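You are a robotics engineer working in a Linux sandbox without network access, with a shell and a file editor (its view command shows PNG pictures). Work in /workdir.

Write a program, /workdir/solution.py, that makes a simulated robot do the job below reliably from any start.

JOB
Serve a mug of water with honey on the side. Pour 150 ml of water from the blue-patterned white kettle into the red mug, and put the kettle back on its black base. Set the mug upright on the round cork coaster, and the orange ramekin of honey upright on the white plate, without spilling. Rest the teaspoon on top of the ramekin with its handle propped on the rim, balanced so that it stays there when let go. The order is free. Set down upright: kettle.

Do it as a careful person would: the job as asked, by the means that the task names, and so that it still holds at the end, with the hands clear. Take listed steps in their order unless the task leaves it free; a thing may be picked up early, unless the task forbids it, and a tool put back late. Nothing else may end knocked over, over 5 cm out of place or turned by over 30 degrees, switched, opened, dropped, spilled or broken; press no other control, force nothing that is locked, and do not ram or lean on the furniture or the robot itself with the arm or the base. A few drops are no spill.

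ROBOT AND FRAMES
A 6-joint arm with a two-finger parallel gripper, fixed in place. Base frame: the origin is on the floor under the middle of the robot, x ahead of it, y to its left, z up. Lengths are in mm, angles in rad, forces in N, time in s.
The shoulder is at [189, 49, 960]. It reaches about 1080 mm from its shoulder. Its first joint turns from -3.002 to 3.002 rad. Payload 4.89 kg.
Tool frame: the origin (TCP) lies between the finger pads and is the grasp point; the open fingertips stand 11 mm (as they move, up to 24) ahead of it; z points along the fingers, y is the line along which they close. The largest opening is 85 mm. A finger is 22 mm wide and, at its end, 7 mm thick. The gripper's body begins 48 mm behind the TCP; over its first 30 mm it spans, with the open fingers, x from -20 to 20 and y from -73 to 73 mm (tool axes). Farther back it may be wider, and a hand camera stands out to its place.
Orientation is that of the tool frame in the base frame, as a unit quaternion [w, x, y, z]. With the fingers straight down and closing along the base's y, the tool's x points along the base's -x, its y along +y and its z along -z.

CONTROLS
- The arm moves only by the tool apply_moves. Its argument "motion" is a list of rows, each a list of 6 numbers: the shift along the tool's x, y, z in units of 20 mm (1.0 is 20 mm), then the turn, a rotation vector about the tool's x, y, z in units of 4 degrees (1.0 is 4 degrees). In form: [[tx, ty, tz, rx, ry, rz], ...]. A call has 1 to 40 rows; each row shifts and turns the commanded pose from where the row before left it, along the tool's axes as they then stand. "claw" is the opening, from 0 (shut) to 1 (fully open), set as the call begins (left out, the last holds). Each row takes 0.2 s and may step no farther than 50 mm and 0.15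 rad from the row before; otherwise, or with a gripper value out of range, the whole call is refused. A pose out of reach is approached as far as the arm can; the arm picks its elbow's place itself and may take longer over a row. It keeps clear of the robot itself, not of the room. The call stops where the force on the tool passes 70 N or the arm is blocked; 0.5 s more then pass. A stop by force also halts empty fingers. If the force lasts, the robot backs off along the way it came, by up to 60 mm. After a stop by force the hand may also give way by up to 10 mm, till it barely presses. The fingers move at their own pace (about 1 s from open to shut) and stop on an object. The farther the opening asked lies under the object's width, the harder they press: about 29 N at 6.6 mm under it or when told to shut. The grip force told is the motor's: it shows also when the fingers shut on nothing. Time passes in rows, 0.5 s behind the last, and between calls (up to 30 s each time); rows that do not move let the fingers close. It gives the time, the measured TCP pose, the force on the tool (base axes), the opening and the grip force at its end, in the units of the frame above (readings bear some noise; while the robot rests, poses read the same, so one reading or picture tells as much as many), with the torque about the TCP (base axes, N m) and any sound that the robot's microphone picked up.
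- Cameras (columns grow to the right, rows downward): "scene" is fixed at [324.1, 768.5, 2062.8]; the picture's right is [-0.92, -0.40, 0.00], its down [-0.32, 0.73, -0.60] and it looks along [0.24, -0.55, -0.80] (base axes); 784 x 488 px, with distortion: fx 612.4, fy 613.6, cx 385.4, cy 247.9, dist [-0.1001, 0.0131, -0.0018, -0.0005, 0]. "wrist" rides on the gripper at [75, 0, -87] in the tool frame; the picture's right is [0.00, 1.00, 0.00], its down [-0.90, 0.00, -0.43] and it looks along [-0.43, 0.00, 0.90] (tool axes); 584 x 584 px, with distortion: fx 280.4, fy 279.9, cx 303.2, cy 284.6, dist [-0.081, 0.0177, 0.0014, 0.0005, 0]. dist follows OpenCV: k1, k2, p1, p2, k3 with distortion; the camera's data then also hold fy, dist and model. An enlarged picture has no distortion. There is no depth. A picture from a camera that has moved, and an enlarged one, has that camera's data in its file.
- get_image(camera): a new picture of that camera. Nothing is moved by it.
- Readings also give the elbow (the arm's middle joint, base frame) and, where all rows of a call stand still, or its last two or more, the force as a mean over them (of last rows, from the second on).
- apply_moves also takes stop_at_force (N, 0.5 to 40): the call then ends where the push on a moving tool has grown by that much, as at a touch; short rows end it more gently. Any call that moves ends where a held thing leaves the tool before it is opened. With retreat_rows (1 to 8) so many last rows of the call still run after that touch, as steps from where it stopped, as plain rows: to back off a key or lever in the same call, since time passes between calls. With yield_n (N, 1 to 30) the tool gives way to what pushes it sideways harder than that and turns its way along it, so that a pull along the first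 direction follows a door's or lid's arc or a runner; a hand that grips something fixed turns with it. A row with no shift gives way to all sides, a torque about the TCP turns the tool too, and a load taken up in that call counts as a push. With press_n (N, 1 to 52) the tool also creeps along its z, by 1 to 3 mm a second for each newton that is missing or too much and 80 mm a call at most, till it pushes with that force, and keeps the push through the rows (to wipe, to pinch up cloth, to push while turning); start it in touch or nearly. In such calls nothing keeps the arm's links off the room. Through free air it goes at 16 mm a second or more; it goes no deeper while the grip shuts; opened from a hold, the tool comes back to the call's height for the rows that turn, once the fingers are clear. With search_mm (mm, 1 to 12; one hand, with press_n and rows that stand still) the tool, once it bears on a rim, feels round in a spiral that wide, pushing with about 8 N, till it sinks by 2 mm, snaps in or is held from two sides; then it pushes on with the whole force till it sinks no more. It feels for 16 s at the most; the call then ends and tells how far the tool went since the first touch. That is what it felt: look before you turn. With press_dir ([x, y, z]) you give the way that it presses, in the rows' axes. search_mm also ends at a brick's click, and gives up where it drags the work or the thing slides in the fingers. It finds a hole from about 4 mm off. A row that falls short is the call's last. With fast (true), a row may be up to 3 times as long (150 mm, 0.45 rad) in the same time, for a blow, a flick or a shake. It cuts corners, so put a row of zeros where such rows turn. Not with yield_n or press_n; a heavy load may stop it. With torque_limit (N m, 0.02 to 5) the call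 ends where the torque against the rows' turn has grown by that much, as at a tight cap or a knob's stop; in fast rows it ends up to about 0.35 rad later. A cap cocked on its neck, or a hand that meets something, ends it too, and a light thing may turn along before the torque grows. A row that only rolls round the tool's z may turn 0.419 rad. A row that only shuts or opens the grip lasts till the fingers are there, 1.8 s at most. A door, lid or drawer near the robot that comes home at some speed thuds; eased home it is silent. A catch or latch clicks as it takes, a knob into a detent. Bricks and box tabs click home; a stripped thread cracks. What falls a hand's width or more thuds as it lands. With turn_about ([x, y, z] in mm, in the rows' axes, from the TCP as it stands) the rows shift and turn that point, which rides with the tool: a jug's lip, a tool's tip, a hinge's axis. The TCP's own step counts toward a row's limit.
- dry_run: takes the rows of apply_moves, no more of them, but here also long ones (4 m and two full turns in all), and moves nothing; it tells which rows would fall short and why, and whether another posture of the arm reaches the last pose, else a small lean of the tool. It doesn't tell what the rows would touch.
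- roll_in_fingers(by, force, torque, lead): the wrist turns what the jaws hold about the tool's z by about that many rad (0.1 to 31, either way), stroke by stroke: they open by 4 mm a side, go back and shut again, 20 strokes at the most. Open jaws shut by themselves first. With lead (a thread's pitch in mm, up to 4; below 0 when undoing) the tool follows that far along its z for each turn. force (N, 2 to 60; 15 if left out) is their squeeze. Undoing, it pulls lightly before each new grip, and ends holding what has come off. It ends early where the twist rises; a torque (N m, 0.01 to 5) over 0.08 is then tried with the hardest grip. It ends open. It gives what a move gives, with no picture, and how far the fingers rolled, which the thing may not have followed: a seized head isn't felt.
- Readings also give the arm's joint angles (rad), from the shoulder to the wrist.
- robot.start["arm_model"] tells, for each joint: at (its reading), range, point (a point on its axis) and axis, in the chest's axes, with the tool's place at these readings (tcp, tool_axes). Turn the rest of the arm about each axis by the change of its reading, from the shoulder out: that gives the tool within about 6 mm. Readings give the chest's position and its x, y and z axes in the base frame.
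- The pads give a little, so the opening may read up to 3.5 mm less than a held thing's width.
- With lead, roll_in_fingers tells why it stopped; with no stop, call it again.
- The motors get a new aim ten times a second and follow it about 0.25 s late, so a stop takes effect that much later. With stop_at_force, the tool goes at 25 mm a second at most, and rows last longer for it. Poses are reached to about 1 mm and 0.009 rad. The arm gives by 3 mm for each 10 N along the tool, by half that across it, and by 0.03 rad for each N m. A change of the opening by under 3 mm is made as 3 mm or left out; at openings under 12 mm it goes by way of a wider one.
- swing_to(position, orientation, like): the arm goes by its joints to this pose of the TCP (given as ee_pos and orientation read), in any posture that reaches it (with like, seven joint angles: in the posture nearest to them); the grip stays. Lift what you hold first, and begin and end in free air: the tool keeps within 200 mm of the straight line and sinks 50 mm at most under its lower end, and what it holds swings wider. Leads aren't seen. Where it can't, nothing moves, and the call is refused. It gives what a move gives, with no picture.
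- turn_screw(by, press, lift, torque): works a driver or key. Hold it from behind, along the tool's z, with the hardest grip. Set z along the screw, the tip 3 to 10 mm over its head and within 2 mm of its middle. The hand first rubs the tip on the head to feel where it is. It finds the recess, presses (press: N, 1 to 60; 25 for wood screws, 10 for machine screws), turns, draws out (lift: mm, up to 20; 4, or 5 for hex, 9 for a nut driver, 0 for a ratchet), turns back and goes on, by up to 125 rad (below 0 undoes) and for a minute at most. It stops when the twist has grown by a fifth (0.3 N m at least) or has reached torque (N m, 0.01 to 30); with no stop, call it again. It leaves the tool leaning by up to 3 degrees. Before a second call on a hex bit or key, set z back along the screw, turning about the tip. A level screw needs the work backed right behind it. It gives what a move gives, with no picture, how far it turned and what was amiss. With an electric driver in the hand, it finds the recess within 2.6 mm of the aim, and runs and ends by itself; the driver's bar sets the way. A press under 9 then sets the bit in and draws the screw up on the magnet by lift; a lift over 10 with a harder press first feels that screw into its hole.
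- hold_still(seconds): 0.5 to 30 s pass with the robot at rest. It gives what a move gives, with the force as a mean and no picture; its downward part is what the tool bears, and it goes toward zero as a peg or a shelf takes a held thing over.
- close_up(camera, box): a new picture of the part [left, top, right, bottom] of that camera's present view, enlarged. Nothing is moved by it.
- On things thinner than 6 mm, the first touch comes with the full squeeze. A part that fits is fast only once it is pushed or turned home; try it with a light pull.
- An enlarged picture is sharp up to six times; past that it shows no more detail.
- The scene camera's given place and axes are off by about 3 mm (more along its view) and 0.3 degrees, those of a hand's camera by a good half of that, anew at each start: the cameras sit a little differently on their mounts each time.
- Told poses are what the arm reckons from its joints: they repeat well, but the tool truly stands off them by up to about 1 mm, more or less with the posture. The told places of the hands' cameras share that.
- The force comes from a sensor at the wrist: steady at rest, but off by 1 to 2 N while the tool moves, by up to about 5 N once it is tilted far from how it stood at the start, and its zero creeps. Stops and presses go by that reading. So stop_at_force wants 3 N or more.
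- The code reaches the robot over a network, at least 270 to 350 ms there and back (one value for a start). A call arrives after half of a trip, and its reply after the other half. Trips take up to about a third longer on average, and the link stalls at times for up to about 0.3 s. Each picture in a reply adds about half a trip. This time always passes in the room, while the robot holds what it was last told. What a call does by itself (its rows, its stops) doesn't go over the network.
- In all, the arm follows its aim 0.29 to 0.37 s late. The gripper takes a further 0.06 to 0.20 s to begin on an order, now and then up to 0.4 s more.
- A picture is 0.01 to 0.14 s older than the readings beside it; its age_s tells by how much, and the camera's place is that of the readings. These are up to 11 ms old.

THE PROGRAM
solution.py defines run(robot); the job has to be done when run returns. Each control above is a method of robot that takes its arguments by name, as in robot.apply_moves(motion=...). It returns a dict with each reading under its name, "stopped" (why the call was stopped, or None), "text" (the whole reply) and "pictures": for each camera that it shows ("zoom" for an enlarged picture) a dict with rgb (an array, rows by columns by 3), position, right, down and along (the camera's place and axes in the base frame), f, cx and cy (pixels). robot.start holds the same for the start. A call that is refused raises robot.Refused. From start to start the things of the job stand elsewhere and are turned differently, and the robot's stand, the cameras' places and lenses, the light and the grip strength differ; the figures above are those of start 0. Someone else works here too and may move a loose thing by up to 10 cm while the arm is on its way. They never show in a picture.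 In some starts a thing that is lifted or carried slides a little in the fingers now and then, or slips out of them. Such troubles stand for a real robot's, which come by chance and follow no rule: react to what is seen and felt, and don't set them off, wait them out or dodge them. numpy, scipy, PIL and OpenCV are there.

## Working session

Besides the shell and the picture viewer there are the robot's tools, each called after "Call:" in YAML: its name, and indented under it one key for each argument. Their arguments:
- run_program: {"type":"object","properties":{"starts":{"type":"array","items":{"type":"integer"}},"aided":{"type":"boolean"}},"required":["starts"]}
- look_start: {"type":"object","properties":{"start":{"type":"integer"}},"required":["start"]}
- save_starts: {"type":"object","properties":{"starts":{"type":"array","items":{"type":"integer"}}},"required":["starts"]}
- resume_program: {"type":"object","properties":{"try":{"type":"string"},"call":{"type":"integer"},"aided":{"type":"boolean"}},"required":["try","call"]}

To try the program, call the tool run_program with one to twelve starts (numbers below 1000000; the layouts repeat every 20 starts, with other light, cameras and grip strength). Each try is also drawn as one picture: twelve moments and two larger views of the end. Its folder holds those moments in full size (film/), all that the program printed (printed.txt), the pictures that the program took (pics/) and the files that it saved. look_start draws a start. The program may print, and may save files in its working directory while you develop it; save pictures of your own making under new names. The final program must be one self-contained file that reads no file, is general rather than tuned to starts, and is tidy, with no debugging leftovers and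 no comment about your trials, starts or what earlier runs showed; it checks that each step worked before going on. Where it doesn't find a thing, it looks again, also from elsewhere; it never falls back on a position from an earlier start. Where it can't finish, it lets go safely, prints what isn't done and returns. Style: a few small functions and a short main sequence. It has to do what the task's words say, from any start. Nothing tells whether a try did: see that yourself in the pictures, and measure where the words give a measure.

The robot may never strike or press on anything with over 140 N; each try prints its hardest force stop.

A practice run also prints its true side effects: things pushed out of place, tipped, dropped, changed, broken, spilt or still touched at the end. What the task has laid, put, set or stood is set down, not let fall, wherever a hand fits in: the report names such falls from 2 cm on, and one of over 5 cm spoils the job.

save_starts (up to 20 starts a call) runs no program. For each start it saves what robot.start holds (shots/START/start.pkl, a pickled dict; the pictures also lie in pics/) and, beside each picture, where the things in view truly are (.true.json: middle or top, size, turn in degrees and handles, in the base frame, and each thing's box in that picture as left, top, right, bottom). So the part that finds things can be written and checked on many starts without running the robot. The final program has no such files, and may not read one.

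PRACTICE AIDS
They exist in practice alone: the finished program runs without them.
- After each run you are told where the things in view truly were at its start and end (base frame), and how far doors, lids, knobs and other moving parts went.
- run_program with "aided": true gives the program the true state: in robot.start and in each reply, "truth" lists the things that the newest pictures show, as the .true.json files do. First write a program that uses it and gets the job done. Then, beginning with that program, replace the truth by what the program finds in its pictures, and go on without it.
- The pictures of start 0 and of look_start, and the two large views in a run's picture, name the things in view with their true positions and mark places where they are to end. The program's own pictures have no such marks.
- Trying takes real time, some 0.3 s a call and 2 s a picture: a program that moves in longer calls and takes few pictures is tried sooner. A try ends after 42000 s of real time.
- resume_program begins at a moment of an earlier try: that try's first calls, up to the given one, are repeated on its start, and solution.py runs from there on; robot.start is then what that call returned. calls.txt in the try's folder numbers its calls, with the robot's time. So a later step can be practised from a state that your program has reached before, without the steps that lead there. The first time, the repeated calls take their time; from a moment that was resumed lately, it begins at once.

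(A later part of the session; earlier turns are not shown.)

```bash
cd /workdir; cat src/d_kettle_vision.py src/e_arm.py
```

```text
# The kettle is a cone with three rows of ten blue diamonds. Its handle's middle line, as (x, z):
HANDLE = np.array([(-94, 160), (-109, 155), (-123, 133), (-127, 107), (-122, 84), (-113, 64), (-97, 53)])
DIAMOND = np.array([26.9j, 13.9 + 2j, 8.5 - 10.6j, -15.2j])
SPOUT = np.array([125, 0, 168])


def bluest_ray(view):
    """The ray to the part of a picture that is richest in fine blue lines."""
    rg, gb, light = np.moveaxis(cv2.GaussianBlur(view.colour, (0, 0), 1), -1, 0)
    blue = cv2.morphologyEx(np.maximum(-rg - gb, 0), cv2.MORPH_TOPHAT, np.ones((11, 11)))
    blue = cv2.GaussianBlur(ramp(blue, 0.08, 0.2) * (light > -1.2), (0, 0), 20)
    return view.rays(np.argwhere(blue == blue.max())[:1, ::-1])[0]


def coloured_rays(view):
    """Rays to an even sample of the deep blue pixels, of the pale ones beside them, and of all pale ones."""
    rg, gb, light = np.moveaxis(cv2.GaussianBlur(view.colour, (0, 0), 0.7), -1, 0)
    blue = (rg + gb < -0.4) & (rg < -0.12) & (light > -2)
    pale = (rg + gb > -0.15) & (light > -0.9)
    pale[int(0.8 * len(pale)):] = False     # the gripper has pale pins
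    beside = pale & (cv2.dilate(blue.astype(np.uint8), np.ones((7, 7))) > 0)
    drawn = np.random.default_rng(0).random(blue.shape) < min(500 / (blue.sum() + 1), 0.3)
    return [view.rays(np.argwhere(drawn & kind)[:, ::-1]) for kind in (blue, beside, pale)]


def off_pattern(kettle, eye, rays):
    """How far each ray misses the blue pattern of a kettle in this pose; below zero inside it."""
    start, rays = put(inv(kettle), eye), rays @ kettle[:3, :3]
    radius, slope = 81.1 - 0.075 * start[2], -0.075 * rays[:, 2]
    a = rays[:, 0] ** 2 + rays[:, 1] ** 2 - slope ** 2
    b = rays[:, :2] @ start[:2] - radius * slope
    c = start[:2] @ start[:2] - radius ** 2
    x, y, z = (start + rays * ((-b - np.sqrt(np.maximum(b * b - a * c, 0))) / a)[:, None]).T
    around = np.degrees(np.arctan2(y, x))
    spot = 1.27 * np.abs((around + [[0], [18], [0]]) % 36 - 18) + 1j * (z - [[41], [89.1], [137.2]])
    miss = np.abs(spot) - 4.5
    for corner, side in zip(DIAMOND, np.diff(DIAMOND)):
        miss = np.minimum(miss, np.abs(spot - corner - side * np.clip(((spot - corner) / side).real, 0, 1)) - 1.6)
    miss = miss.min(axis=0)
    miss = np.maximum(miss, 2 * ramp(z, 148, 152) - 2)      # the top row lacks its tips
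    facing = np.clip(-(x * rays[:, 0] + y * rays[:, 1]) / np.hypot(x, y), 0.3, 1)
    return miss * facing + np.maximum(np.hypot(x, y) - 81.1 + 0.075 * z, 0)


def best_kettle(view, guesses, pivot=(0, 0, 90), doubt=(20, 20, 10, 3, 3, 8)):
    """The kettle's pose, fitted from the best of the guesses; None if the pattern is not seen.

    The doubt is how far a guess may be off: in mm along the kettle's axes, and in degrees around them at the pivot.
    """
    middle = put(guesses[0], [0, 0, 90]) - view.eye
    blue, beside, pale = (rays[norm(np.cross(rays, middle), axis=1) < 140] for rays in coloured_rays(view))
    if len(blue) < 60:
        return None

    def misfit(x, guess, scale, others):
        miss = off_pattern(nudged(guess, pivot, x * doubt), view.eye, np.vstack([blue, others]))
        miss = np.maximum(np.r_[miss[:len(blue)], -miss[len(blue):]] + 0.3, 0)
        return np.r_[np.sqrt(np.log1p((miss / scale) ** 2) * 200 / len(blue)), x]

    def fitted(guess):
        x = np.zeros(6)
        for scale, others in ((6, beside[:0]), (1.5, beside)):
            x = least_squares(misfit, x, args=(guess, scale, others), ftol=1e-3).x
        return nudged(guess, pivot, x * doubt)

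    def agreement(kettle):
        """High if the blue lies on the pattern, and nothing pale does."""
        right = np.sum(off_pattern(kettle, view.eye, blue) < 0.7)
        return right / (len(blue) + np.sum(off_pattern(kettle, view.eye, pale) < -0.3))

    kettle = max(map(fitted, guesses), key=agreement)
    return kettle if agreement(kettle) > 0.5 else None


def sharpened(view, kettle, pivot):
    """The kettle's pose to a tenth of a degree, from the edges of its pattern in a close view."""
    rg, gb, light = np.moveaxis(cv2.GaussianBlur(view.colour, (0, 0), 0.7), -1, 0)
    level = rg + gb + 0.35
    slope = np.dstack(np.gradient(level)[::-1])
    steep = norm(slope, axis=2)
    by_pale = cv2.dilate(((level > 0.2) & (light > -0.9)).astype(np.uint8), np.ones((5, 5))) > 0
    edge = (np.abs(level) < steep / 2) & (steep > 0.08) & by_pale & (light > -1.6)
    rays = view.rays(np.argwhere(edge)[:, ::-1] - slope[edge] * (level[edge] / steep[edge] ** 2)[:, None])
    rays = rays[np.abs(off_pattern(kettle, view.eye, rays)) < 2]

    def misfit(x):
        return np.r_[off_pattern(nudged(kettle, pivot, x[:6]), view.eye, rays) + x[6], x / 30]

    x = np.zeros(7)     # the nudge, and how much wider the blur makes the lines
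    for scale in (0.6, 0.25):
        x = least_squares(misfit, x, loss="cauchy", f_scale=scale, ftol=1e-5).x
    return nudged(kettle, pivot, x[:6])


def handle_seen(view, kettle):
    """How much of the handle's outline is seen where a kettle in this pose has it."""
    line = np.insert(HANDLE, 1, 0, axis=1)
    line = put(kettle, np.concatenate([np.linspace(a, b, 4, endpoint=False) for a, b in zip(line, line[1:])]))
    across = np.cross(np.gradient(line, axis=0), line - view.eye)
    across /= norm(across, axis=1, keepdims=True)
    light = view.sample(line[:, None] + across[:, None] * np.arange(-14, 15)[:, None], 1)[2]
    slope = np.diff(np.nan_to_num(light), axis=1)
    edges = np.abs((slope / (np.abs(slope) + 0.02)).mean(axis=0))
    return np.minimum(edges[:11], edges[15:26]).max()


# ---------------------------------------------------------------- the arm

JOINTS = [0, 1, 3, 4, 5, 6]
CAMERA = np.array([75, 0, -87])
HUB = shift(560, -50, 1130) @ spin("y", 180)

# The hand and the tall things as balls (x, y, z, radius).
HAND = np.array([(75, 0, -90, 28), (-45, 0, -105, 28), (0, 40, -55, 26), (0, -40, -55, 26)])
FINGERS = np.array([(0, 0, 2, 22)])
BALLS = {"mug": [(0, 0, 40, 42), (55, 0, 55, 30), *((*point, 22) for point in circle(20, 73, 6))],
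         "ramekin": [(*point, 22) for point in circle(22, 20, 6)],
         "spoon": [(60, 0, 10, 10), (-60, 0, 10, 10)],
         "kettle": [(0, 0, 45, 88), (0, 0, 135, 80), (-95, 0, 110, 48), (95, 0, 75, 22), (120, 0, 160, 16)]}

# The kitchen as boxes, from the kettle's base in its corner: x to the left wall, y away from the right one.
FAR = 3000
ROOM = np.array([((-415, -FAR, 0), (FAR, FAR, COUNTER)),        # left counter
                 ((-FAR, -FAR, 0), (FAR, 425, COUNTER)),        # right counter
                 ((225, -FAR, 0), (FAR, FAR, FAR)),             # left wall
                 ((-FAR, -FAR, 0), (FAR, -205, FAR)),           # right wall
                 ((-380, -FAR, 1355), (FAR, 120, FAR)),         # wall cabinet
                 ((-FAR, -FAR, 1080), (-430, -120, FAR)),       # curtains
                 ((190, 110, 900), (FAR, 160, 1125)),           # plug and cord
                 ((-1050, -FAR, 900), (-880, 110, 1400))])      # tap


def balls_at(pose, balls):
    balls = np.array(balls, float)
    return np.c_[put(pose, balls[:, :3]), balls[:, 3]]


class Arm:
    """The robot, with what it knows of the room and of the things in it."""

    def __init__(self, robot):
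        self.robot = robot
        self.note(robot.start)
        self.zero, self.limits, self.points, self.axes = (
            np.array(robot.start["arm_model"][key])[JOINTS] for key in ("at", "range", "point", "axis"))
        self.points = self.points + robot.start["chest position"]
        self.tool = self.pose
        self.room = None        # the frame of ROOM
        self.things = {}        # where each thing was last seen or put
        self.held = None        # the name of the thing in the hand
        self.in_hand = None     # its pose in the tool frame
        self.brim = 65          # the kettle's tilt up to which no water runs out
        self.pours = 0          # how often it has poured

    def note(self, reading):
        w, x, y, z = reading["orientation"]
        self.pose = shift(*reading["ee_pos"])
        self.pose[:3, :3] = Rotation.from_quat([x, y, z, w]).as_matrix()
        self.joints = np.array(reading["joint angles"])[JOINTS]
        self.gripping = reading["finger_gap"] > 0.8 and reading["finger_force"] > 8
        self.stopped = reading["stopped"]

    def links(self, joints):
        """The tool's pose at these joint angles, and a point and the axis of each joint."""
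        turns = Rotation.from_rotvec(self.axes * (joints - self.zero)[:, None]).as_matrix()
        pose, points, axes = np.eye(4), [], []
        for point, axis, turn in zip(self.points, self.axes, turns):
            points.append(put(pose, point))
            axes.append(pose[:3, :3] @ axis)
            step = shift(*(point - turn @ point))
            step[:3, :3] = turn
            pose = pose @ step
        return pose @ self.tool, np.array(points), np.array(axes)

    def solve(self, goal, joints):
        """The nearby joint angles for a pose; None near a joint's limit or a singular posture."""
        for _ in range(12):
            pose, points, axes = self.links(joints)
            turn = Rotation.from_matrix(goal[:3, :3] @ pose[:3, :3].T).as_rotvec()
            error = np.r_[goal[:3, 3] - pose[:3, 3], 300 * turn]
            if norm(error) < 1:
                inside = (self.limits[:, 0] + 0.1 < joints).all() and (joints < self.limits[:, 1] - 0.1).all()
                return joints if inside and joints[2] > 0.3 and abs(np.sin(joints[4])) > 0.2 else None
            slopes = np.c_[np.cross(axes, pose[:3, 3] - points), 300 * axes].T
            joints = joints + np.clip(np.linalg.lstsq(slopes, error, rcond=None)[0], -0.4, 0.4)
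        return None

    def gaps(self, joints, touching):
        """The least distance of the arm, with its load, from each part of the room and each tall thing."""
        pose, (_, shoulder, elbow, wrist1, wrist2, _), axes = self.links(joints)
        side, wrist3 = axes[1], put(pose, [0, 0, -242])
        rods = [(shoulder, elbow + 131 * side, 58), (elbow + 140 * side, elbow, 65), (elbow, wrist1, 45),
                (wrist1 - 20 * side, wrist2, 46), (wrist2 + 25 * axes[4], wrist3, 46),
                (put(pose, [0, 0, -262]), put(pose, [0, 0, -90]), 46)]
        arm = np.vstack([np.linspace([*a, r], [*b, r], 6) for a, b, r in rods] + [balls_at(pose, HAND)])
        load = [balls_at(pose @ self.in_hand, BALLS[self.held])] if self.held else []
        own = np.vstack([arm, balls_at(pose, FINGERS), *load])[:, None]
        inside = put(inv(self.room), own[..., :3])
        room = norm(inside - np.clip(inside, ROOM[:, 0], ROOM[:, 1]), axis=2) - own[..., 3]
        room[len(arm):, :2] = np.inf    # fingers and load may come down to the counter
        gaps = list(room.min(axis=0))
        for name in self.things.keys() & BALLS.keys() - {self.held, touching}:
            other = balls_at(self.things[name], BALLS[name])
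            gaps.append((norm(own[..., :3] - other[:, :3], axis=2) - own[..., 3] - other[:, 3]).min())
        return np.array(gaps)

    def risk(self, route, then, touching):
        """How much closer than 20 mm to things a route comes, with the poses that are to follow it."""
        joints, worst = self.joints, 0
        for poses, spared in (([self.pose, *route], None), ([route[-1], *then], touching)):
            for pose in in_steps(poses, 40, 10):
                joints = self.solve(pose, joints)
                if joints is None:
                    return np.inf
                worst = max(worst, norm(np.maximum(20 - self.gaps(joints, spared), 0)))
        return worst

    def travel(self, options, touching=None, speed=200, **extra):
        """Go by a clear route to the first pose of one of the options, and return that option.

        An option is a list of poses to be taken in turn. Earlier options are preferred.
        """
        best = (np.inf,)
        for rank, (goal, *then) in enumerate(options):
            low, high = sorted((self.pose[2, 3], goal[2, 3]))
            routes = [[goal]] + [[raised(pose, z - pose[2, 3]) for pose in (self.pose, goal)] + [goal]
                                 for z in (high, low, high + 70, high + 140)]
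            for detour, route in enumerate(routes):
                if 0.1 * rank + detour < best[0]:
                    cost = self.risk(route, then, touching) + 0.1 * rank + detour
                    best = min(best, (cost, route, [goal, *then]), key=lambda choice: choice[0])
        if best[0] > 35:
            raise Trouble("there is no clear way")
        self.move(*best[1], speed=speed, **extra)
        return best[2]

    def rows(self, poses, speed, turn):
        """The rows that go straight through the poses at so many mm and degrees a second."""
        way = [self.pose, *in_steps([self.pose, *poses], speed / 5, turn / 5)]
        steps = [inv(a) @ b for a, b in zip(way, way[1:])]
        return np.array([[*step[:3, 3] / 20, *Rotation.from_matrix(step[:3, :3]).as_rotvec(degrees=True) / 4]
                         for step in steps]).tolist()

    def move(self, *poses, speed=100, turn=30, gap=None, touch=None):
        """Go through the poses, or till a touch of so many N."""
        rows = self.rows(poses, speed, turn)
        options = ({} if gap is None else {"claw": gap / 85}) | ({"stop_at_force": touch} if touch else {})
        for first in range(0, len(rows), 40):
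            self.note(self.robot.apply_moves(motion=rows[first:first + 40], **options))
            if self.stopped:
                break
        if not touch and (self.stopped or norm(self.pose[:3, 3] - poses[-1][:3, 3]) > 12):
            raise Trouble(f"the arm fell short: {self.stopped}")

    def grip(self, gap):
        self.note(self.robot.apply_moves(motion=[[0] * 6] * 4, claw=gap / 85))

    def swing(self, joints):
        """Change the arm's posture, in free air."""
        pose = self.links(joints)[0]
        x, y, z, w = Rotation.from_matrix(pose[:3, :3]).as_quat().tolist()
        self.note(self.robot.swing_to(position=pose[:3, 3].tolist(), orientation=[w, x, y, z],
                                      like=np.insert(joints, 2, 0).tolist()))

    def weigh(self, seconds):
        """Rest for a while; the mean load on the wrist in g."""
        reading = self.robot.hold_still(seconds=seconds)
        self.note(reading)
        return -102 * reading["mean force"][2]

    def look(self, camera="wrist"):
        return View(self.robot.get_image(camera=camera)["pictures"][camera], self.robot)
```

```bash
cd /workdir; cat src/f_find.py src/g_carry.py
```

```text
# ---------------------------------------------------------------- finding things

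LEAST_SCORE = {"mug": 0.3, "ramekin": 0.25, "coaster": 0.25, "plate": 0.3, "base": 0.3}

# Places, from the kettle's corner, over which the hand's camera covers the counter.
SWEEP = [(x, y) for y in (-160, 100) for x in (-580, -460, -340, -680, -220)] \
    + [(-640, -400), (-480, -400), (-500, 370), (-300, 370)]


def spot_spoon(view, near, reach):
    """The spoon mirrors its surroundings and looks much like the fork, so it is sought in enlarged parts of a view."""
    offsets, reach = ((-70, 70), 70) if reach > 70 else ((0,), reach)
    for x, y in product(offsets, offsets):
        middle = near[:3, 3] + (x, y, 0)
        pose, score = best_spoon(view.enlarged(middle, reach + 65), middle, reach, 1.5, range(0, 360, 3))
        if score > 0.2:
            yaws = bearing(pose[:, 0]) + np.arange(-4, 4.1, 0.5)
            pose, score = best_spoon(view.enlarged(pose[:3, 3], 75), pose[:3, 3], 5, 0.5, yaws)
            if score > (0.55 if reach > 25 else 0.45):
                return pose
    return None


def spot(view, name, near, reach):
    """The thing's pose within reach of a place, if the picture shows it there."""
    if name == "spoon":
        return spot_spoon(view, near, reach)
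    pose, _ = best_circle(view, name, near[:3, 3], reach, 1.5)
    pose, score = best_circle(view, name, pose[:3, 3], 5, 0.5)
    if score < LEAST_SCORE[name]:
        return None
    return pose @ spin("z", mug_turn(view, pose)) if name == "mug" else pose


def look_at(arm, name, near, slant=8):
    """Bring the hand's camera over a thing's place, so many degrees off the vertical, and take a picture."""
    top = shift(*near[:3, 3]) @ shift(0, 0, SIZE[name][1])
    arm.travel([top @ spin("z", outward(top) + turn) @ spin("y", 180 - slant - pitch) @ shift(0, 0, -distance)
                @ spin("y", 8) @ shift(*-CAMERA)]
               for pitch, distance, turn in product((0, 20, 40), (290, 230), (0, 40, -40)))
    return arm.look()


def scene_guess(view, name):
    return best_circle(view, name, np.array([680, 0, COUNTER]), 480, 2)[0]


def places_to_look(arm, name):
    """Where the thing was last seen, where the scene camera has it, and then everywhere."""
    if name in arm.things:
        yield arm.things[name]
    if name in OUTLINE:
        yield scene_guess(arm.look("scene"), name)
    for x, y in SWEEP:
        yield shift(*arm.room[:2, 3] + (x, y) + np.random.uniform(-15, 15, 2), COUNTER)


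def find(arm, name):
    for near in places_to_look(arm, name):
        pose = spot(look_at(arm, name, near), name, near, 140)
        if pose is not None and apart(pose, near) > 50:
            pose = spot(look_at(arm, name, pose), name, pose, 30)
        if pose is not None:
            arm.things[name] = pose
            return pose
    raise Trouble(f"the {name} is not to be seen")


def standing(kettle):
    """The nearest pose in which the kettle is upright at the height of its base."""
    return shift(*kettle[:2, 3], COUNTER + SEAT["base"]) @ spin("z", bearing(kettle[:, 0]))


def spot_kettle(arm):
    """The kettle's pose, if the hand's camera shows its pattern and its handle."""
    view = arm.look()
    ray = bluest_ray(view)
    view = view.enlarged(view.eye + 500 * ray, 170)
    kettle = best_kettle(view, [standing(shift(*(view.eye + distance * ray))) @ spin("z", turn)
                                for distance, turn in product(range(400, 800, 50), (0, 12, 24))])
    if kettle is None:
        return None
    turns = [kettle @ spin("z", turn) for turn in range(0, 360, 36)]
    turns = [pose for pose in turns if pose[:3, 0] @ ray > -0.7]
    *_, (second, _), (best, pose) = sorted(((handle_seen(view, pose), pose) for pose in turns), key=lambda p: p[0])
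    return standing(pose) if best > max(0.3, 1.25 * second) else None


def find_kettle(arm):
    """Find the kettle, and with it the corner of the room."""
    for y, turn in ((0, 0), (200, -20), (-150, 15), (0, 45), (0, -45)):
        pose = shift(0, y, 0) @ HUB @ spin("z", -turn) @ spin("y", -60)
        if arm.room is None:
            arm.move(pose, speed=200, gap=30)
        else:
            arm.travel([[pose]])
        kettle = spot_kettle(arm)
        if kettle is not None:
            arm.things["kettle"] = kettle
            arm.room = shift(*kettle[:2, 3], 0) @ spin("z", 45)
            return
    raise Trouble("the kettle is not to be seen")


# ---------------------------------------------------------------- carrying the mug, the ramekin and the spoon

TURNS = (0, 30, -30, 60, -60, 85, -85)      # of the hand, from straight away from the robot
CARRY_HEIGHT = {"mug": 35, "ramekin": 43, "spoon": 66}
# How wide the fingers open for each thing, and how far they draw back to be clear of it.
OPEN = {"mug": (30, 55), "ramekin": (30, 45), "spoon": (20, 45), "kettle": (54, 70)}
RIM = {"mug": (38.3, 79, 0), "ramekin": (39.5, 41.5, 15)}       # radius and height of the pinch, lean of the wall
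SPOON_SEAT = shift(-10.5, 0, 0)     # on the ramekin: the bowl on one side of the rim, the handle on the other


def grips(name, thing, pitches):
    """Poses of the hand astride a rim, away from any handle, or astride the spoon's neck."""
    if name == "spoon":
        ahead = np.cos(np.radians(bearing(thing[:, 0]) - outward(thing))) > 0
        for pitch, turn in product(pitches[:2], (0, 180) if ahead else (180, 0)):
            yield thing @ shift(16, 0, pitch / 5) @ spin("z", turn) @ spin("y", 180 - pitch) @ shift(0, 0, -25)
        return
    radius, height, lean = RIM[name]
    for pitch, turn, side in product(pitches, TURNS, (1, -1)):
        pinch = shift(*thing[:3, 3]) @ spin("z", outward(thing) + turn) @ shift(0, side * radius, height + pitch / 9)
        if name != "mug" or (inv(thing) @ pinch)[0, 3] < 5:
            yield pinch @ spin("x", -side * lean) @ spin("y", 180 - pitch) @ shift(0, 0, -10)


def pick_up(arm, name, bound_for):
    """Take a thing from above; with the hand leaning outward where the arm has to reach far."""
    thing = find(arm, name)
    pitches = (0, 20, 35, 45, 55)[int(norm(bound_for[:2, 3] - FIRST_JOINT) > 830):]
    _, grip = arm.travel(([raised(grip, 52), grip] for grip in grips(name, thing, pitches)), touching=name, gap=30)
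    now = spot(arm.look(), name, thing, 6)
    if now is None:
        raise Trouble(f"the {name} has moved")
    change = now @ inv(thing) if name == "spoon" else shift(*(now - thing)[:3, 3])
    arm.things[name], arm.held = change @ thing, name
    if name == "spoon":
        arm.move(raised(change @ grip, 10), touch=5, gap=20)
        arm.move(raised(change @ grip, -8), speed=8, touch=4)
        arm.move(raised(arm.pose, 2))
    else:
        arm.move(raised(change @ grip, 35))
        arm.move(change @ grip, touch=6)
    if norm((inv(change @ grip) @ arm.pose)[:3, 3]) > 5:
        raise Trouble(f"the fingers did not get astride the {name}")
    arm.grip(0)
    arm.in_hand = inv(arm.pose) @ arm.things[name]
    arm.move(raised(arm.pose, COUNTER + CARRY_HEIGHT[name] - thing[2, 3]), speed=40)
    if not arm.gripping:
        raise Trouble(f"the {name} is not in the hand")


def ways_down(arm, place):
    """For each turn of the hand, its poses over a place and with the held thing standing there."""
    own_turn = bearing(-inv(arm.in_hand)[:, 0])
    for turn in TURNS:
        seat = SPOON_SEAT if arm.held == "spoon" else np.eye(4)
        down = shift(*place[:3, 3]) @ spin("z", outward(place) + turn - own_turn) @ seat @ inv(arm.in_hand)
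        yield [raised(down, COUNTER + CARRY_HEIGHT[arm.held] - place[2, 3]), down]


def beside(arm, hand, place):
    """The hand's pose, shifted level till the camera sees a place past the thing that it holds."""
    ray = hand[:3, :3] @ [-0.1, -arm.in_hand[1, 3] / 130, 1]
    eye = put(hand, CAMERA)
    return shift(*(place[:3, 3] - eye - ray * (place[2, 3] - eye[2]) / ray[2])) @ hand


def carry_to(arm, support):
    """Carry the held thing over its support, following that by sight; the pose in which to set it down."""
    rise = 0
    for _ in range(5):
        before = arm.things[support]
        place = raised(before, SEAT[support])
        _, over, down = arm.travel(([beside(arm, raised(over, rise), place), over, down]
                                    for over, down in ways_down(arm, place)), touching=support, speed=120)
        now = spot(arm.look(), support, before, 10 if rise == 0 else 130)
        if now is not None and apart(now, before) < 15:
            arm.things[support], change = now, shift(*(now - before)[:3, 3])
            arm.move(change @ over)
            return change @ down
        arm.things[support], rise = (before, rise + 70) if now is None else (now, 0)
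    raise Trouble(f"the {support} is not to be seen")


def set_down(arm, down, force=4):
    """Lower the held thing till it is borne, and let go."""
    arm.move(raised(down, -10), speed=6 if arm.held == "spoon" else 12, touch=force)
    if not (arm.stopped and arm.gripping):
        raise Trouble(f"the {arm.held} was not felt to land")
    arm.things[arm.held] = down @ arm.in_hand
    release(arm)


def release(arm):
    gap, back = OPEN[arm.held]
    arm.grip(gap)
    arm.held = None
    arm.move(arm.pose @ shift(0, 0, -back), speed=70)


def lies_on(arm, name, support):
    """Look whether the thing is in its place on the support."""
    view = look_at(arm, support, arm.things[support], slant=30 if support == "coaster" else 8)
    under = spot(view, support, arm.things[support], 12)
    thing = None if under is None else spot(view, name, raised(under, SEAT[support]), 25)
    if thing is None:
        return False
    arm.things[name], arm.things[support] = thing, under
    return apart(thing @ inv(SPOON_SEAT) if name == "spoon" else thing, under) < 10


def serve(arm, name, support):
    """Put a thing on its support, unless it is there."""
    if name in arm.things and apart(arm.things[name], arm.things[support]) < 30 and lies_on(arm, name, support):
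        return
    pick_up(arm, name, find(arm, support))
    set_down(arm, carry_to(arm, support))
    if not lies_on(arm, name, support):
        raise Trouble(f"the {name} is not on the {support}")


def bring_mug(arm):
    """Stand the mug on a free part of the counter where the arm has room to pour."""
    others = [(find(arm, "coaster"), 48), (arm.things["ramekin"], 80), (arm.things["plate"], 125)]
    sites = [arm.room @ shift(x, y, COUNTER) for x, y in ((0, 470), (50, 500), (70, 430), (-50, 430), (40, 590))]
    site = max(sites, key=lambda site: min(70, *(apart(site, other) - radius for other, radius in others)))
    if apart(find(arm, "mug"), site) > 50:
        pick_up(arm, "mug", site)
        set_down(arm, arm.travel(ways_down(arm, site), speed=120)[1])
        if apart(find(arm, "mug"), site) > 50:
            raise Trouble("the mug is not where it was put")
```

```bash
cd /workdir; cat src/h_pour.py src/z_main.py
```

```text
# ---------------------------------------------------------------- the kettle
# It hangs from its handle like a pendulum, so the fingers stay level, and the camera tells how it sits in them.

PAST_KETTLE = np.array([-0.534, 0.413, 0.738])      # a line of sight of the hand's camera that stays free
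POUR_HEADINGS = (105, 90, 120, 75, 135, 60, 45)
FOOT, MIDDLE = (0, 0, 0), (0, 0, 90)
CARRY_TILT = 20
ML_PER_DEGREE = 21.6    # what tilting lets out, once the water is at the spout's lip


def turn_wrist(arm, level):
    """Take the posture for a level hand, or that for a hand that points down."""
    if (arm.joints[4] < 0) != level:
        down = arm.solve(HUB, arm.zero)
        flipped = np.r_[down[:3], down[3] - np.pi / 2, -0.5, 0.8]
        arm.travel([[arm.links(down if level else flipped)[0]]])
        arm.swing(flipped if level else down)


def level_hand(heading, roll, dip=0):
    """A hand that comes from the left of a kettle with this heading of its spout."""
    return spin("z", heading) @ spin("x", dip) @ spin("y", roll) @ spin("x", 90) @ spin("z", 180)


def heading_of(hand):
    return bearing(hand[:, 2]) + 90


def pitch_of(kettle):
    return bearing([kettle[2, 2], -kettle[2, 0]])


def holding(arm, point, place, heading, tilt):
    """The hand's pose that tilts the kettle so far, with one of its points at a place.

    Near upright, the kettle swings aside like a door; the fingers then dip or rise to bring it back.
    """
    up = arm.in_hand[:3, 2]
    dip = np.clip(-np.degrees(up[2] + 0.3 * arm.in_hand[2, 0]), -9, 9) * ramp(tilt, 45, 20)
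    hand = level_hand(heading, bearing([-up[1], up[0]]) + tilt, dip)
    return shift(*(place - put(hand @ arm.in_hand, point))) @ hand


def track(arm):
    """Look how the kettle sits in the hand, for it swings and turns in the fingers."""
    view, pivot = arm.look(), inv(arm.in_hand)[:3, 3]
    for swings in ((0, 8, -8), (18, -18, 30, -30)):
        guesses = [nudged(arm.pose @ arm.in_hand, pivot, (0, 0, 0, swing, tilt, swing))
                   for tilt, swing in product((0, -12, 12, -24, 24), swings)]
        kettle = best_kettle(view, guesses, pivot, (2, 2, 4, 6, 8, 6))
        if kettle is not None and arm.gripping:
            kettle = sharpened(view, kettle, pivot) if pitch_of(kettle) > 50 else kettle
            arm.in_hand = inv(arm.pose) @ kettle
            return kettle
    raise Trouble("the kettle is not in the hand")


def way_to_lift(kettle, askew):
    """The hand's poses before the handle, astride it, with the kettle off its base, and above that.

    A hand that is askew also dips at first, so that the kettle hangs straight once it has swung into line.
    """
    grip, level = (kettle @ shift(-122, 0, 116) @ level_hand(askew, 55, dip) @ shift(0, 0, -6)
                   for dip in (0.45 * askew, 0))
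    return [grip @ shift(0, 0, -90), grip, raised(grip, 22), raised(level, 45)]


def take_kettle(arm):
    """Lift the kettle with one finger through its handle, as square to it as the arm's reach allows."""
    find_kettle(arm)
    turn_wrist(arm, level=True)
    before = arm.things["kettle"]
    way = arm.travel((way_to_lift(before, askew) for askew in range(0, 20, 2)),
                     touching="kettle", gap=OPEN["kettle"][0])
    kettle = best_kettle(arm.look(), [before])
    if kettle is None or apart(kettle, before) > 25:
        raise Trouble("the kettle has moved")
    kettle = standing(kettle)
    _, grip, *lift = kettle @ inv(before) @ way
    arm.things.update(kettle=kettle, base=raised(kettle, -SEAT["base"]))
    arm.held, arm.in_hand = "kettle", inv(grip) @ kettle
    arm.move(grip @ shift(0, 0, -45))
    arm.move(grip, touch=8)
    if arm.stopped:
        raise Trouble("the fingers did not get astride the kettle's handle")
    arm.grip(0)
    arm.move(*lift, speed=20, turn=6)
    away = put(track(arm), MIDDLE) + (-130, 0, 30)
    arm.move(holding(arm, MIDDLE, away, heading_of(grip) + 15, CARRY_TILT), speed=70, turn=15)
    track(arm)


def peek(arm, name, headings, tilt, height):
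    """Look past the held kettle whether a thing is still in its place, and follow it if it is not."""
    def hand_for(heading):
        hand = holding(arm, FOOT, np.zeros(3), heading, tilt)
        ray, top = hand[:3, :3] @ PAST_KETTLE, put(before, (0, 0, SIZE[name][1]))
        return shift(*(top + ray * height / ray[2] - put(hand, CAMERA))) @ hand

    for _ in range(3):
        before = arm.things[name]
        arm.travel(([hand_for(heading)] for heading in headings), speed=90, turn=15)
        track(arm)
        now = spot(arm.look(), name, before, 130)
        if now is None or apart(now, before) < 10:
            return now is not None
        arm.things[name] = shift(*(now - before)[:3, 3]) @ before
    return False


def pouring(arm, heading, tilt):
    """The hand's pose for the tilted kettle, with its spout as low over the mug as its body allows."""
    height = 93 + np.interp(tilt, [20, 45, 55, 62, 70, 75], [190, 135, 80, 32, 16, 12])
    place = arm.things["mug"][:3, 3] + put(spin("z", heading), (-17, 0, height))
    return holding(arm, SPOUT, place, heading, tilt)


def tilt_over_mug(arm):
    """Bring the spout over the mug and tilt till the water is nearly at its lip; the spout's heading."""
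    if not peek(arm, "mug", POUR_HEADINGS, CARRY_TILT, 225):
        raise Trouble("the mug is not in its place")
    start, *_ = arm.travel(([pouring(arm, heading, tilt) for tilt in (CARRY_TILT, 45, 62, 80, 105)]
                            for heading in POUR_HEADINGS), touching="mug", speed=90, turn=15)
    heading, dry = heading_of(start), arm.brim - 3
    for _ in range(20):
        tilt = pitch_of(track(arm))
        if tilt > dry - 2:
            break
        arm.move(pouring(arm, heading, min(tilt + (18 if tilt < 35 else 9), dry)), speed=70, turn=15)
    mug, seen = best_circle(arm.look("scene"), "mug", arm.things["mug"][:3, 3], 110, 1.5)
    if seen > 0.5 and apart(mug, arm.things["mug"]) > 28:
        raise Trouble("the mug has moved")
    return heading


def pour(arm, aim):
    """Tilt on to so many degrees; or, with no aim, till the kettle is felt to lose some water.

    The scale's zero jumps with every move, so only the loss of weight at rest is of use.
    """
    heading, lost, most = tilt_over_mug(arm), 0, aim or 100
    for _ in range(12):
        arm.move(pouring(arm, heading, min(arm.brim + 3.2, most)), speed=70, turn=15)
        load = arm.weigh(0.5)
        tilt = pitch_of(track(arm))
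        lost = max(0, lost + load - arm.weigh(1))
        arm.brim = max(arm.brim, tilt)
        if tilt > most - 0.2 or (lost > 14 and not aim):
            break
    arm.weigh(5)
    arm.brim = pitch_of(track(arm))
    arm.pours += 1


def right_kettle(arm):
    """Tilt the kettle back around its middle, a little higher than it is, till it is seen to be upright."""
    kettle = arm.pose @ arm.in_hand
    middle = put(kettle, MIDDLE) + (0, 0, 20)
    for _ in range(9):
        if pitch_of(kettle) < 3:
            return
        arm.move(holding(arm, MIDDLE, middle, heading_of(arm.pose), max(-2, pitch_of(kettle) - 25)), speed=90, turn=20)
        kettle = track(arm)


def return_kettle(arm):
    right_kettle(arm)
    turn = bearing(arm.things["kettle"][:, 0])
    peek(arm, "base", turn + np.array([50, 65, 35, 80]), 0, 215)
    home = put(arm.things["base"], (0, 0, SEAT["base"]))
    over, _ = arm.travel(([holding(arm, FOOT, home + (0, 0, rise), turn + askew, 0) for rise in (40, 0)]
                          for askew in range(0, 25, 4)), speed=80, turn=12)
    track(arm)
    for _ in range(5):
        arm.move(holding(arm, FOOT, home + (0, 0, 20), heading_of(over), 0), speed=40, turn=10)
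        kettle = track(arm)
        if norm(kettle[:2, 3] - home[:2]) < 2.5 and abs(pitch_of(kettle)) < 1.5:
            break
    set_down(arm, shift(*(home - kettle[:3, 3])) @ arm.pose, force=10)
    kettle = best_kettle(arm.look(), [standing(kettle)])
    if kettle is None or tilt_of(kettle) > 2.5 or norm(kettle[:3, 3] - home) > 8:
        raise Trouble("the kettle does not stand on its base")
    turn_wrist(arm, level=False)


def measure(arm):
    """Look into the mug from the side; how many ml it holds, or 0 if too few to see."""
    mug = arm.things["mug"]
    view = look_at(arm, "mug", mug, slant=32).enlarged(put(mug, (0, 0, 70)), 65)
    mug = spot(view, "mug", mug, 8)
    if mug is None:
        raise Trouble("the mug has moved")
    return water_in(view, mug)


def serve_water(arm):
    """Pour a little, look at the level in the mug, and make up for what is missing."""
    bring_mug(arm)
    aim = None
    for _ in range(6):
        water = measure(arm)
        print(f"The mug holds {water:.0f} ml")
        if water > WANTED_ML - 9:
            return
        if water:
            needed = arm.brim + (WANTED_ML - water) / ML_PER_DEGREE
            aim = (needed + (aim or needed)) / 2        # no pour can be undone, so two estimates are averaged
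        elif aim or arm.pours > 2:
            raise Trouble("no water is to be seen in the mug")
        take_kettle(arm)
        pour(arm, aim)
        return_kettle(arm)
    raise Trouble("the mug does not fill")




# ---------------------------------------------------------------- the job

def let_go(arm):
    """Put back whatever is in the hand, and draw the hand away."""
    if arm.held == "kettle" and arm.gripping:
        return_kettle(arm)
    elif arm.held and arm.gripping:
        down = arm.things[arm.held] @ inv(arm.in_hand)
        arm.travel([[raised(down, CARRY_HEIGHT[arm.held])]], speed=120)
        set_down(arm, down)
    elif arm.held:
        arm.things[arm.held] = shift(*(arm.pose @ arm.in_hand)[:2, 3], COUNTER)
        release(arm)
    turn_wrist(arm, level=False)


def put_down_here(arm):
    set_down(arm, raised(arm.pose, COUNTER - (arm.pose @ arm.in_hand)[2, 3]), force=10)


def works(arm, step, *names):
    try:
        step(arm, *names)
    except (Trouble, arm.robot.Refused) as trouble:
        print(f"Trouble: {trouble}")
        return False
    return True


def attempt(arm, step, *names):
    """Do a step, freeing the hand and starting anew if it goes wrong; whether it got done."""
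    for _ in range(4):
        if works(arm, step, *names):
            return True
        if not any(works(arm, let_go) for _ in range(3)) and arm.held and not works(arm, put_down_here):
            break
    return False


def survey(arm):
    view = View(arm.robot.start["pictures"]["scene"])
    arm.things = {name: scene_guess(view, name) for name in ("mug", "ramekin", "coaster", "plate")}
    find_kettle(arm)
    find(arm, "mug")


def withdraw(arm):
    arm.travel([[HUB]])


def run(robot):
    arm = Arm(robot)
    if not attempt(arm, survey):
        print("Not done: the whole job")
        return
    attempt(arm, serve, "ramekin", "plate")
    done = {"water in the mug, kettle on its base": not arm.held and attempt(arm, serve_water)}
    for name, support in (("mug", "coaster"), ("ramekin", "plate"), ("spoon", "ramekin")):
        done[f"{name} on the {support}"] = not arm.held and attempt(arm, serve, name, support)
    attempt(arm, withdraw)
    print("Done" if all(done.values()) else "Not done: " + "; ".join(part for part in done if not done[part]))
```

```bash
cd /workdir; ls runs | tail -30; ls runs/023_start1010 | head; cat dev/log.py; cat dev/state.py; cat dev/build.py; grep -l "leant" runs/*/log.txt runs/*/printed.txt 2>/dev/null
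```

```text
020_start17
020_start4
020_start6
020_start8
020_start9
021_start0
022_start202
022_start203
022_start204
022_start205
022_start207
022_start212
022_start213
022_start214
022_start215
022_start216
022_start218
022_start219
023_start1000
023_start1001
023_start1002
023_start1006
023_start1008
023_start1009
023_start1010
023_start1011
023_start1013
023_start1015
023_start1017
023_start1019
calls.txt
film
film.png
log.pkl
log.txt
pics
printed.txt
solution.py
# ======== development wrapper ========
import time as _time; _T0 = _time.time()
import pickle as _pk, sys as _sys, traceback as _tb
np.set_printoptions(suppress=True, precision=1, linewidth=220)
_L = {"calls": [], "t": 0.0, "truth": {}, "states": {}, "views": [], "arm": None}
_NAME = {'mug': 'mug', 'ramekin': 'ramekin', 'coaster': 'cork coaster', 'plate': 'side plate', 'spoon': 'teaspoon', 'kettle': 'ceramic kettle', 'base': 'kettle base'}
_F = open("log.txt", "w")
def _p(*a): _print("%3d %5.1f" % (len(_L["calls"]), _L["t"]), *a, file=_F, flush=True)
_print = print
def print(*a): _p(*a); _print(*a)
def _truth(r):
    t = r.get("truth")
    if t is not None and r.get("pictures"):
        t = t["things"] if isinstance(t, dict) else t
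        _L["truth"] = {x["name"]: x for x in t}
class _Robot:
    def __init__(s, robot): s.r = robot; s.start = robot.start; s.Refused = robot.Refused; _truth(s.start)
    def __getattr__(s, name):
        def call(**kw):
            a = _L["arm"]
            if a is not None: _L["states"][len(_L["calls"])] = {k: (dict(v) if k == "things" else v) for k, v in a.__dict__.items() if k != "robot"}
            r = getattr(s.r, name)(**kw); _L["t"] = r.get("time", _L["t"]); _truth(r)
            _L["calls"].append((name, kw, {k: ({c: {x: y for x, y in p.items() if x != "rgb"} for c, p in v.items()} if k == "pictures" else v) for k, v in r.items()}))
            snd = [l for l in r["text"].split("\n") if "sound" in l or "hear" in l]
            if r.get("stopped") or snd or "stop_at_force" in kw or kw.get("claw") == 0:
                _p("   ", name, "STOP" if r.get("stopped") else "", str(r.get("stopped"))[:150], r.get("ee_pos"), "F", r.get("force"), "gap", r.get("finger_gap"), r.get("finger_force"), snd)
            return r
        return call
def _tr(name, pose):
    t = _L["truth"].get(_NAME.get(name))
    if t is None or pose is None: return "" if t is None else "truth %s" % t["centre"]
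    if name == "kettle": return "err c %s h %s tilt %s" % (put(pose, [-6.5, 0, 89]) - t["centre"], put(pose, [-125.6, 0, 115]) - t["handles"][0], t["tilt"])
    c = np.array(t["centre"], float); c[2] = t["foot_top_z"][0]; yaw = t["yaw"] + 90 * (name == "spoon")
    if name == "mug": c[:2] -= 19.5 * np.array([np.cos(np.radians(yaw)), np.sin(np.radians(yaw))])
    return "err %s" % (pose[:3, 3] - c) + (" dyaw %.1f" % ((bearing(pose[:, 0]) - yaw + 180) % 360 - 180) if name in ("mug", "spoon") else "") + " tilt %s" % t["tilt"]
def _wrap(name, show, owner=None):
    f = getattr(owner, name) if owner else globals()[name]
    def g(*a, **k):
        out = f(*a, **k); show(out, *a, **k); return out
    setattr(owner, name, g) if owner else globals().__setitem__(name, g)
def _enter(name):
    f = globals()[name]
    def g(*a, **k):
        _p("==", name, "wall %d" % (_time.time() - _T0), [x if isinstance(x, str) else round(float(x), 1) for x in a[1:] if isinstance(x, (str, float, int))]); return f(*a, **k)
    globals()[name] = g
_wrap("best_circle", lambda o, *a: _L.__setitem__("score", o[1])); _wrap("best_spoon", lambda o, *a: (_L.__setitem__("score", o[1]), _p("   spoon", a[2], "%.2f" % o[1], _tr("spoon", o[0]))))
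def _spot(o, view, name, near, reach):
    _L["views"].append((len(_L["calls"]), name, near, reach, view.grey, o, _L["score"]))
    _p("spot", name, reach, "score %.2f" % _L["score"], None if o is None else o[:3, 3], _tr(name, o))
_wrap("spot", _spot)
def _kettle(o, view, guesses, *more):
    a = _L["arm"]
    if o is None: return _p("kettle None", len(coloured_rays(view)[0]), _tr("kettle", None))
    h = inv(o) @ a.pose; rays, _, pale = coloured_rays(view)
    _p("kettle", o[:3, 3], "tilt %.1f pitch %.1f beta %.1f" % (tilt_of(o), pitch_of(o), (bearing(o[:, 1]) - 90) % 360), "tcp", h[:3, 3], "phi %.1f psi %.1f lean %.1f" % (np.degrees(np.arctan2(h[2, 0], -h[2, 1])), bearing(h[:, 2]) + 90, -np.degrees(np.arcsin(h[2, 2]))),
       "gap", _L["gap"], "agree %.2f" % (np.sum(off_pattern(o, view.eye, rays) < .7) / (len(rays) + np.sum(off_pattern(o, view.eye, pale[norm(np.cross(pale, put(o, [0, 0, 90]) - view.eye), axis=1) < 140]) < -.3))), _tr("kettle", o))
_wrap("best_kettle", _kettle)
_wrap("note", lambda o, a, r: _L.update(gap=r["finger_gap"], arm=a if hasattr(a, "in_hand") else _L["arm"]), Arm)
_wrap("water_in", lambda o, v, m: _p("WATER %.1f" % o, "view %.1f" % np.degrees(np.arcsin((v.eye[2] - m[2, 3] - 93) / norm(v.eye - put(m, [0, 0, 93]))))))
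_wrap("weigh", lambda o, a, s: _p("      load %.1f" % o, "roll %.2f" % bearing([-a.pose[2, 1], a.pose[2, 0]])), Arm)
_wrap("sharpened", lambda o, v, k, p: _p("sharp pitch %.2f side %.1f" % (pitch_of(o), np.degrees(np.arcsin(o[2, 1]))), _tr("kettle", o)))
_wrap("pour", lambda o, a, w: _p("BRIM %.2f" % a.brim))
_wrap("spot_kettle", lambda o, a: _p("spot_kettle", None if o is None else (o[:3, 3], round(bearing(o[:, 0]), 1))))
_wrap("lies_on", lambda o, a, n, s: _p("lies_on", n, s, o))
for _n in ("serve", "pick_up", "carry_to", "set_down", "bring_mug", "take_kettle", "peek", "measure", "pour", "tilt_over_mug", "right_kettle", "return_kettle"): _enter(_n)
_run = run
def run(robot):
    try: globals().get("_main", _run)(_Robot(robot))
    except Exception: print(_tb.format_exc())
    _L.pop("arm"); _pk.dump(_L, open("log.pkl", "wb"))
"""python3 dev/state.py run call > dev/_state.py : the Arm's state after that call, as source."""
import sys,pickle,base64
L=pickle.load(open(f'/workdir/{sys.argv[1]}/log.pkl','rb')); s=L['states'][int(sys.argv[2])]
import numpy as np
def lit(v):
    if isinstance(v,np.ndarray): return 'np.array(%r)'%v.tolist()
    if isinstance(v,dict): return '{'+', '.join('%r: %s'%(k,lit(x)) for k,x in v.items())+'}'
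    if isinstance(v,np.generic): return repr(v.item())
    return repr(v)
print('''def _restore(robot):
    arm = Arm.__new__(Arm); arm.__dict__.update(%s); arm.robot = robot; arm.note(robot.hold_still(seconds=0.5)); return arm'''%lit(s))
import sys,glob
src=''.join(open(f).read() for f in sorted(glob.glob('/workdir/src/*.py')))
for extra in sys.argv[1:]: src+='\n\n'+open(extra).read()
open('/workdir/solution.py','w').write(src); print(len(src.split('\n')),'lines')
```

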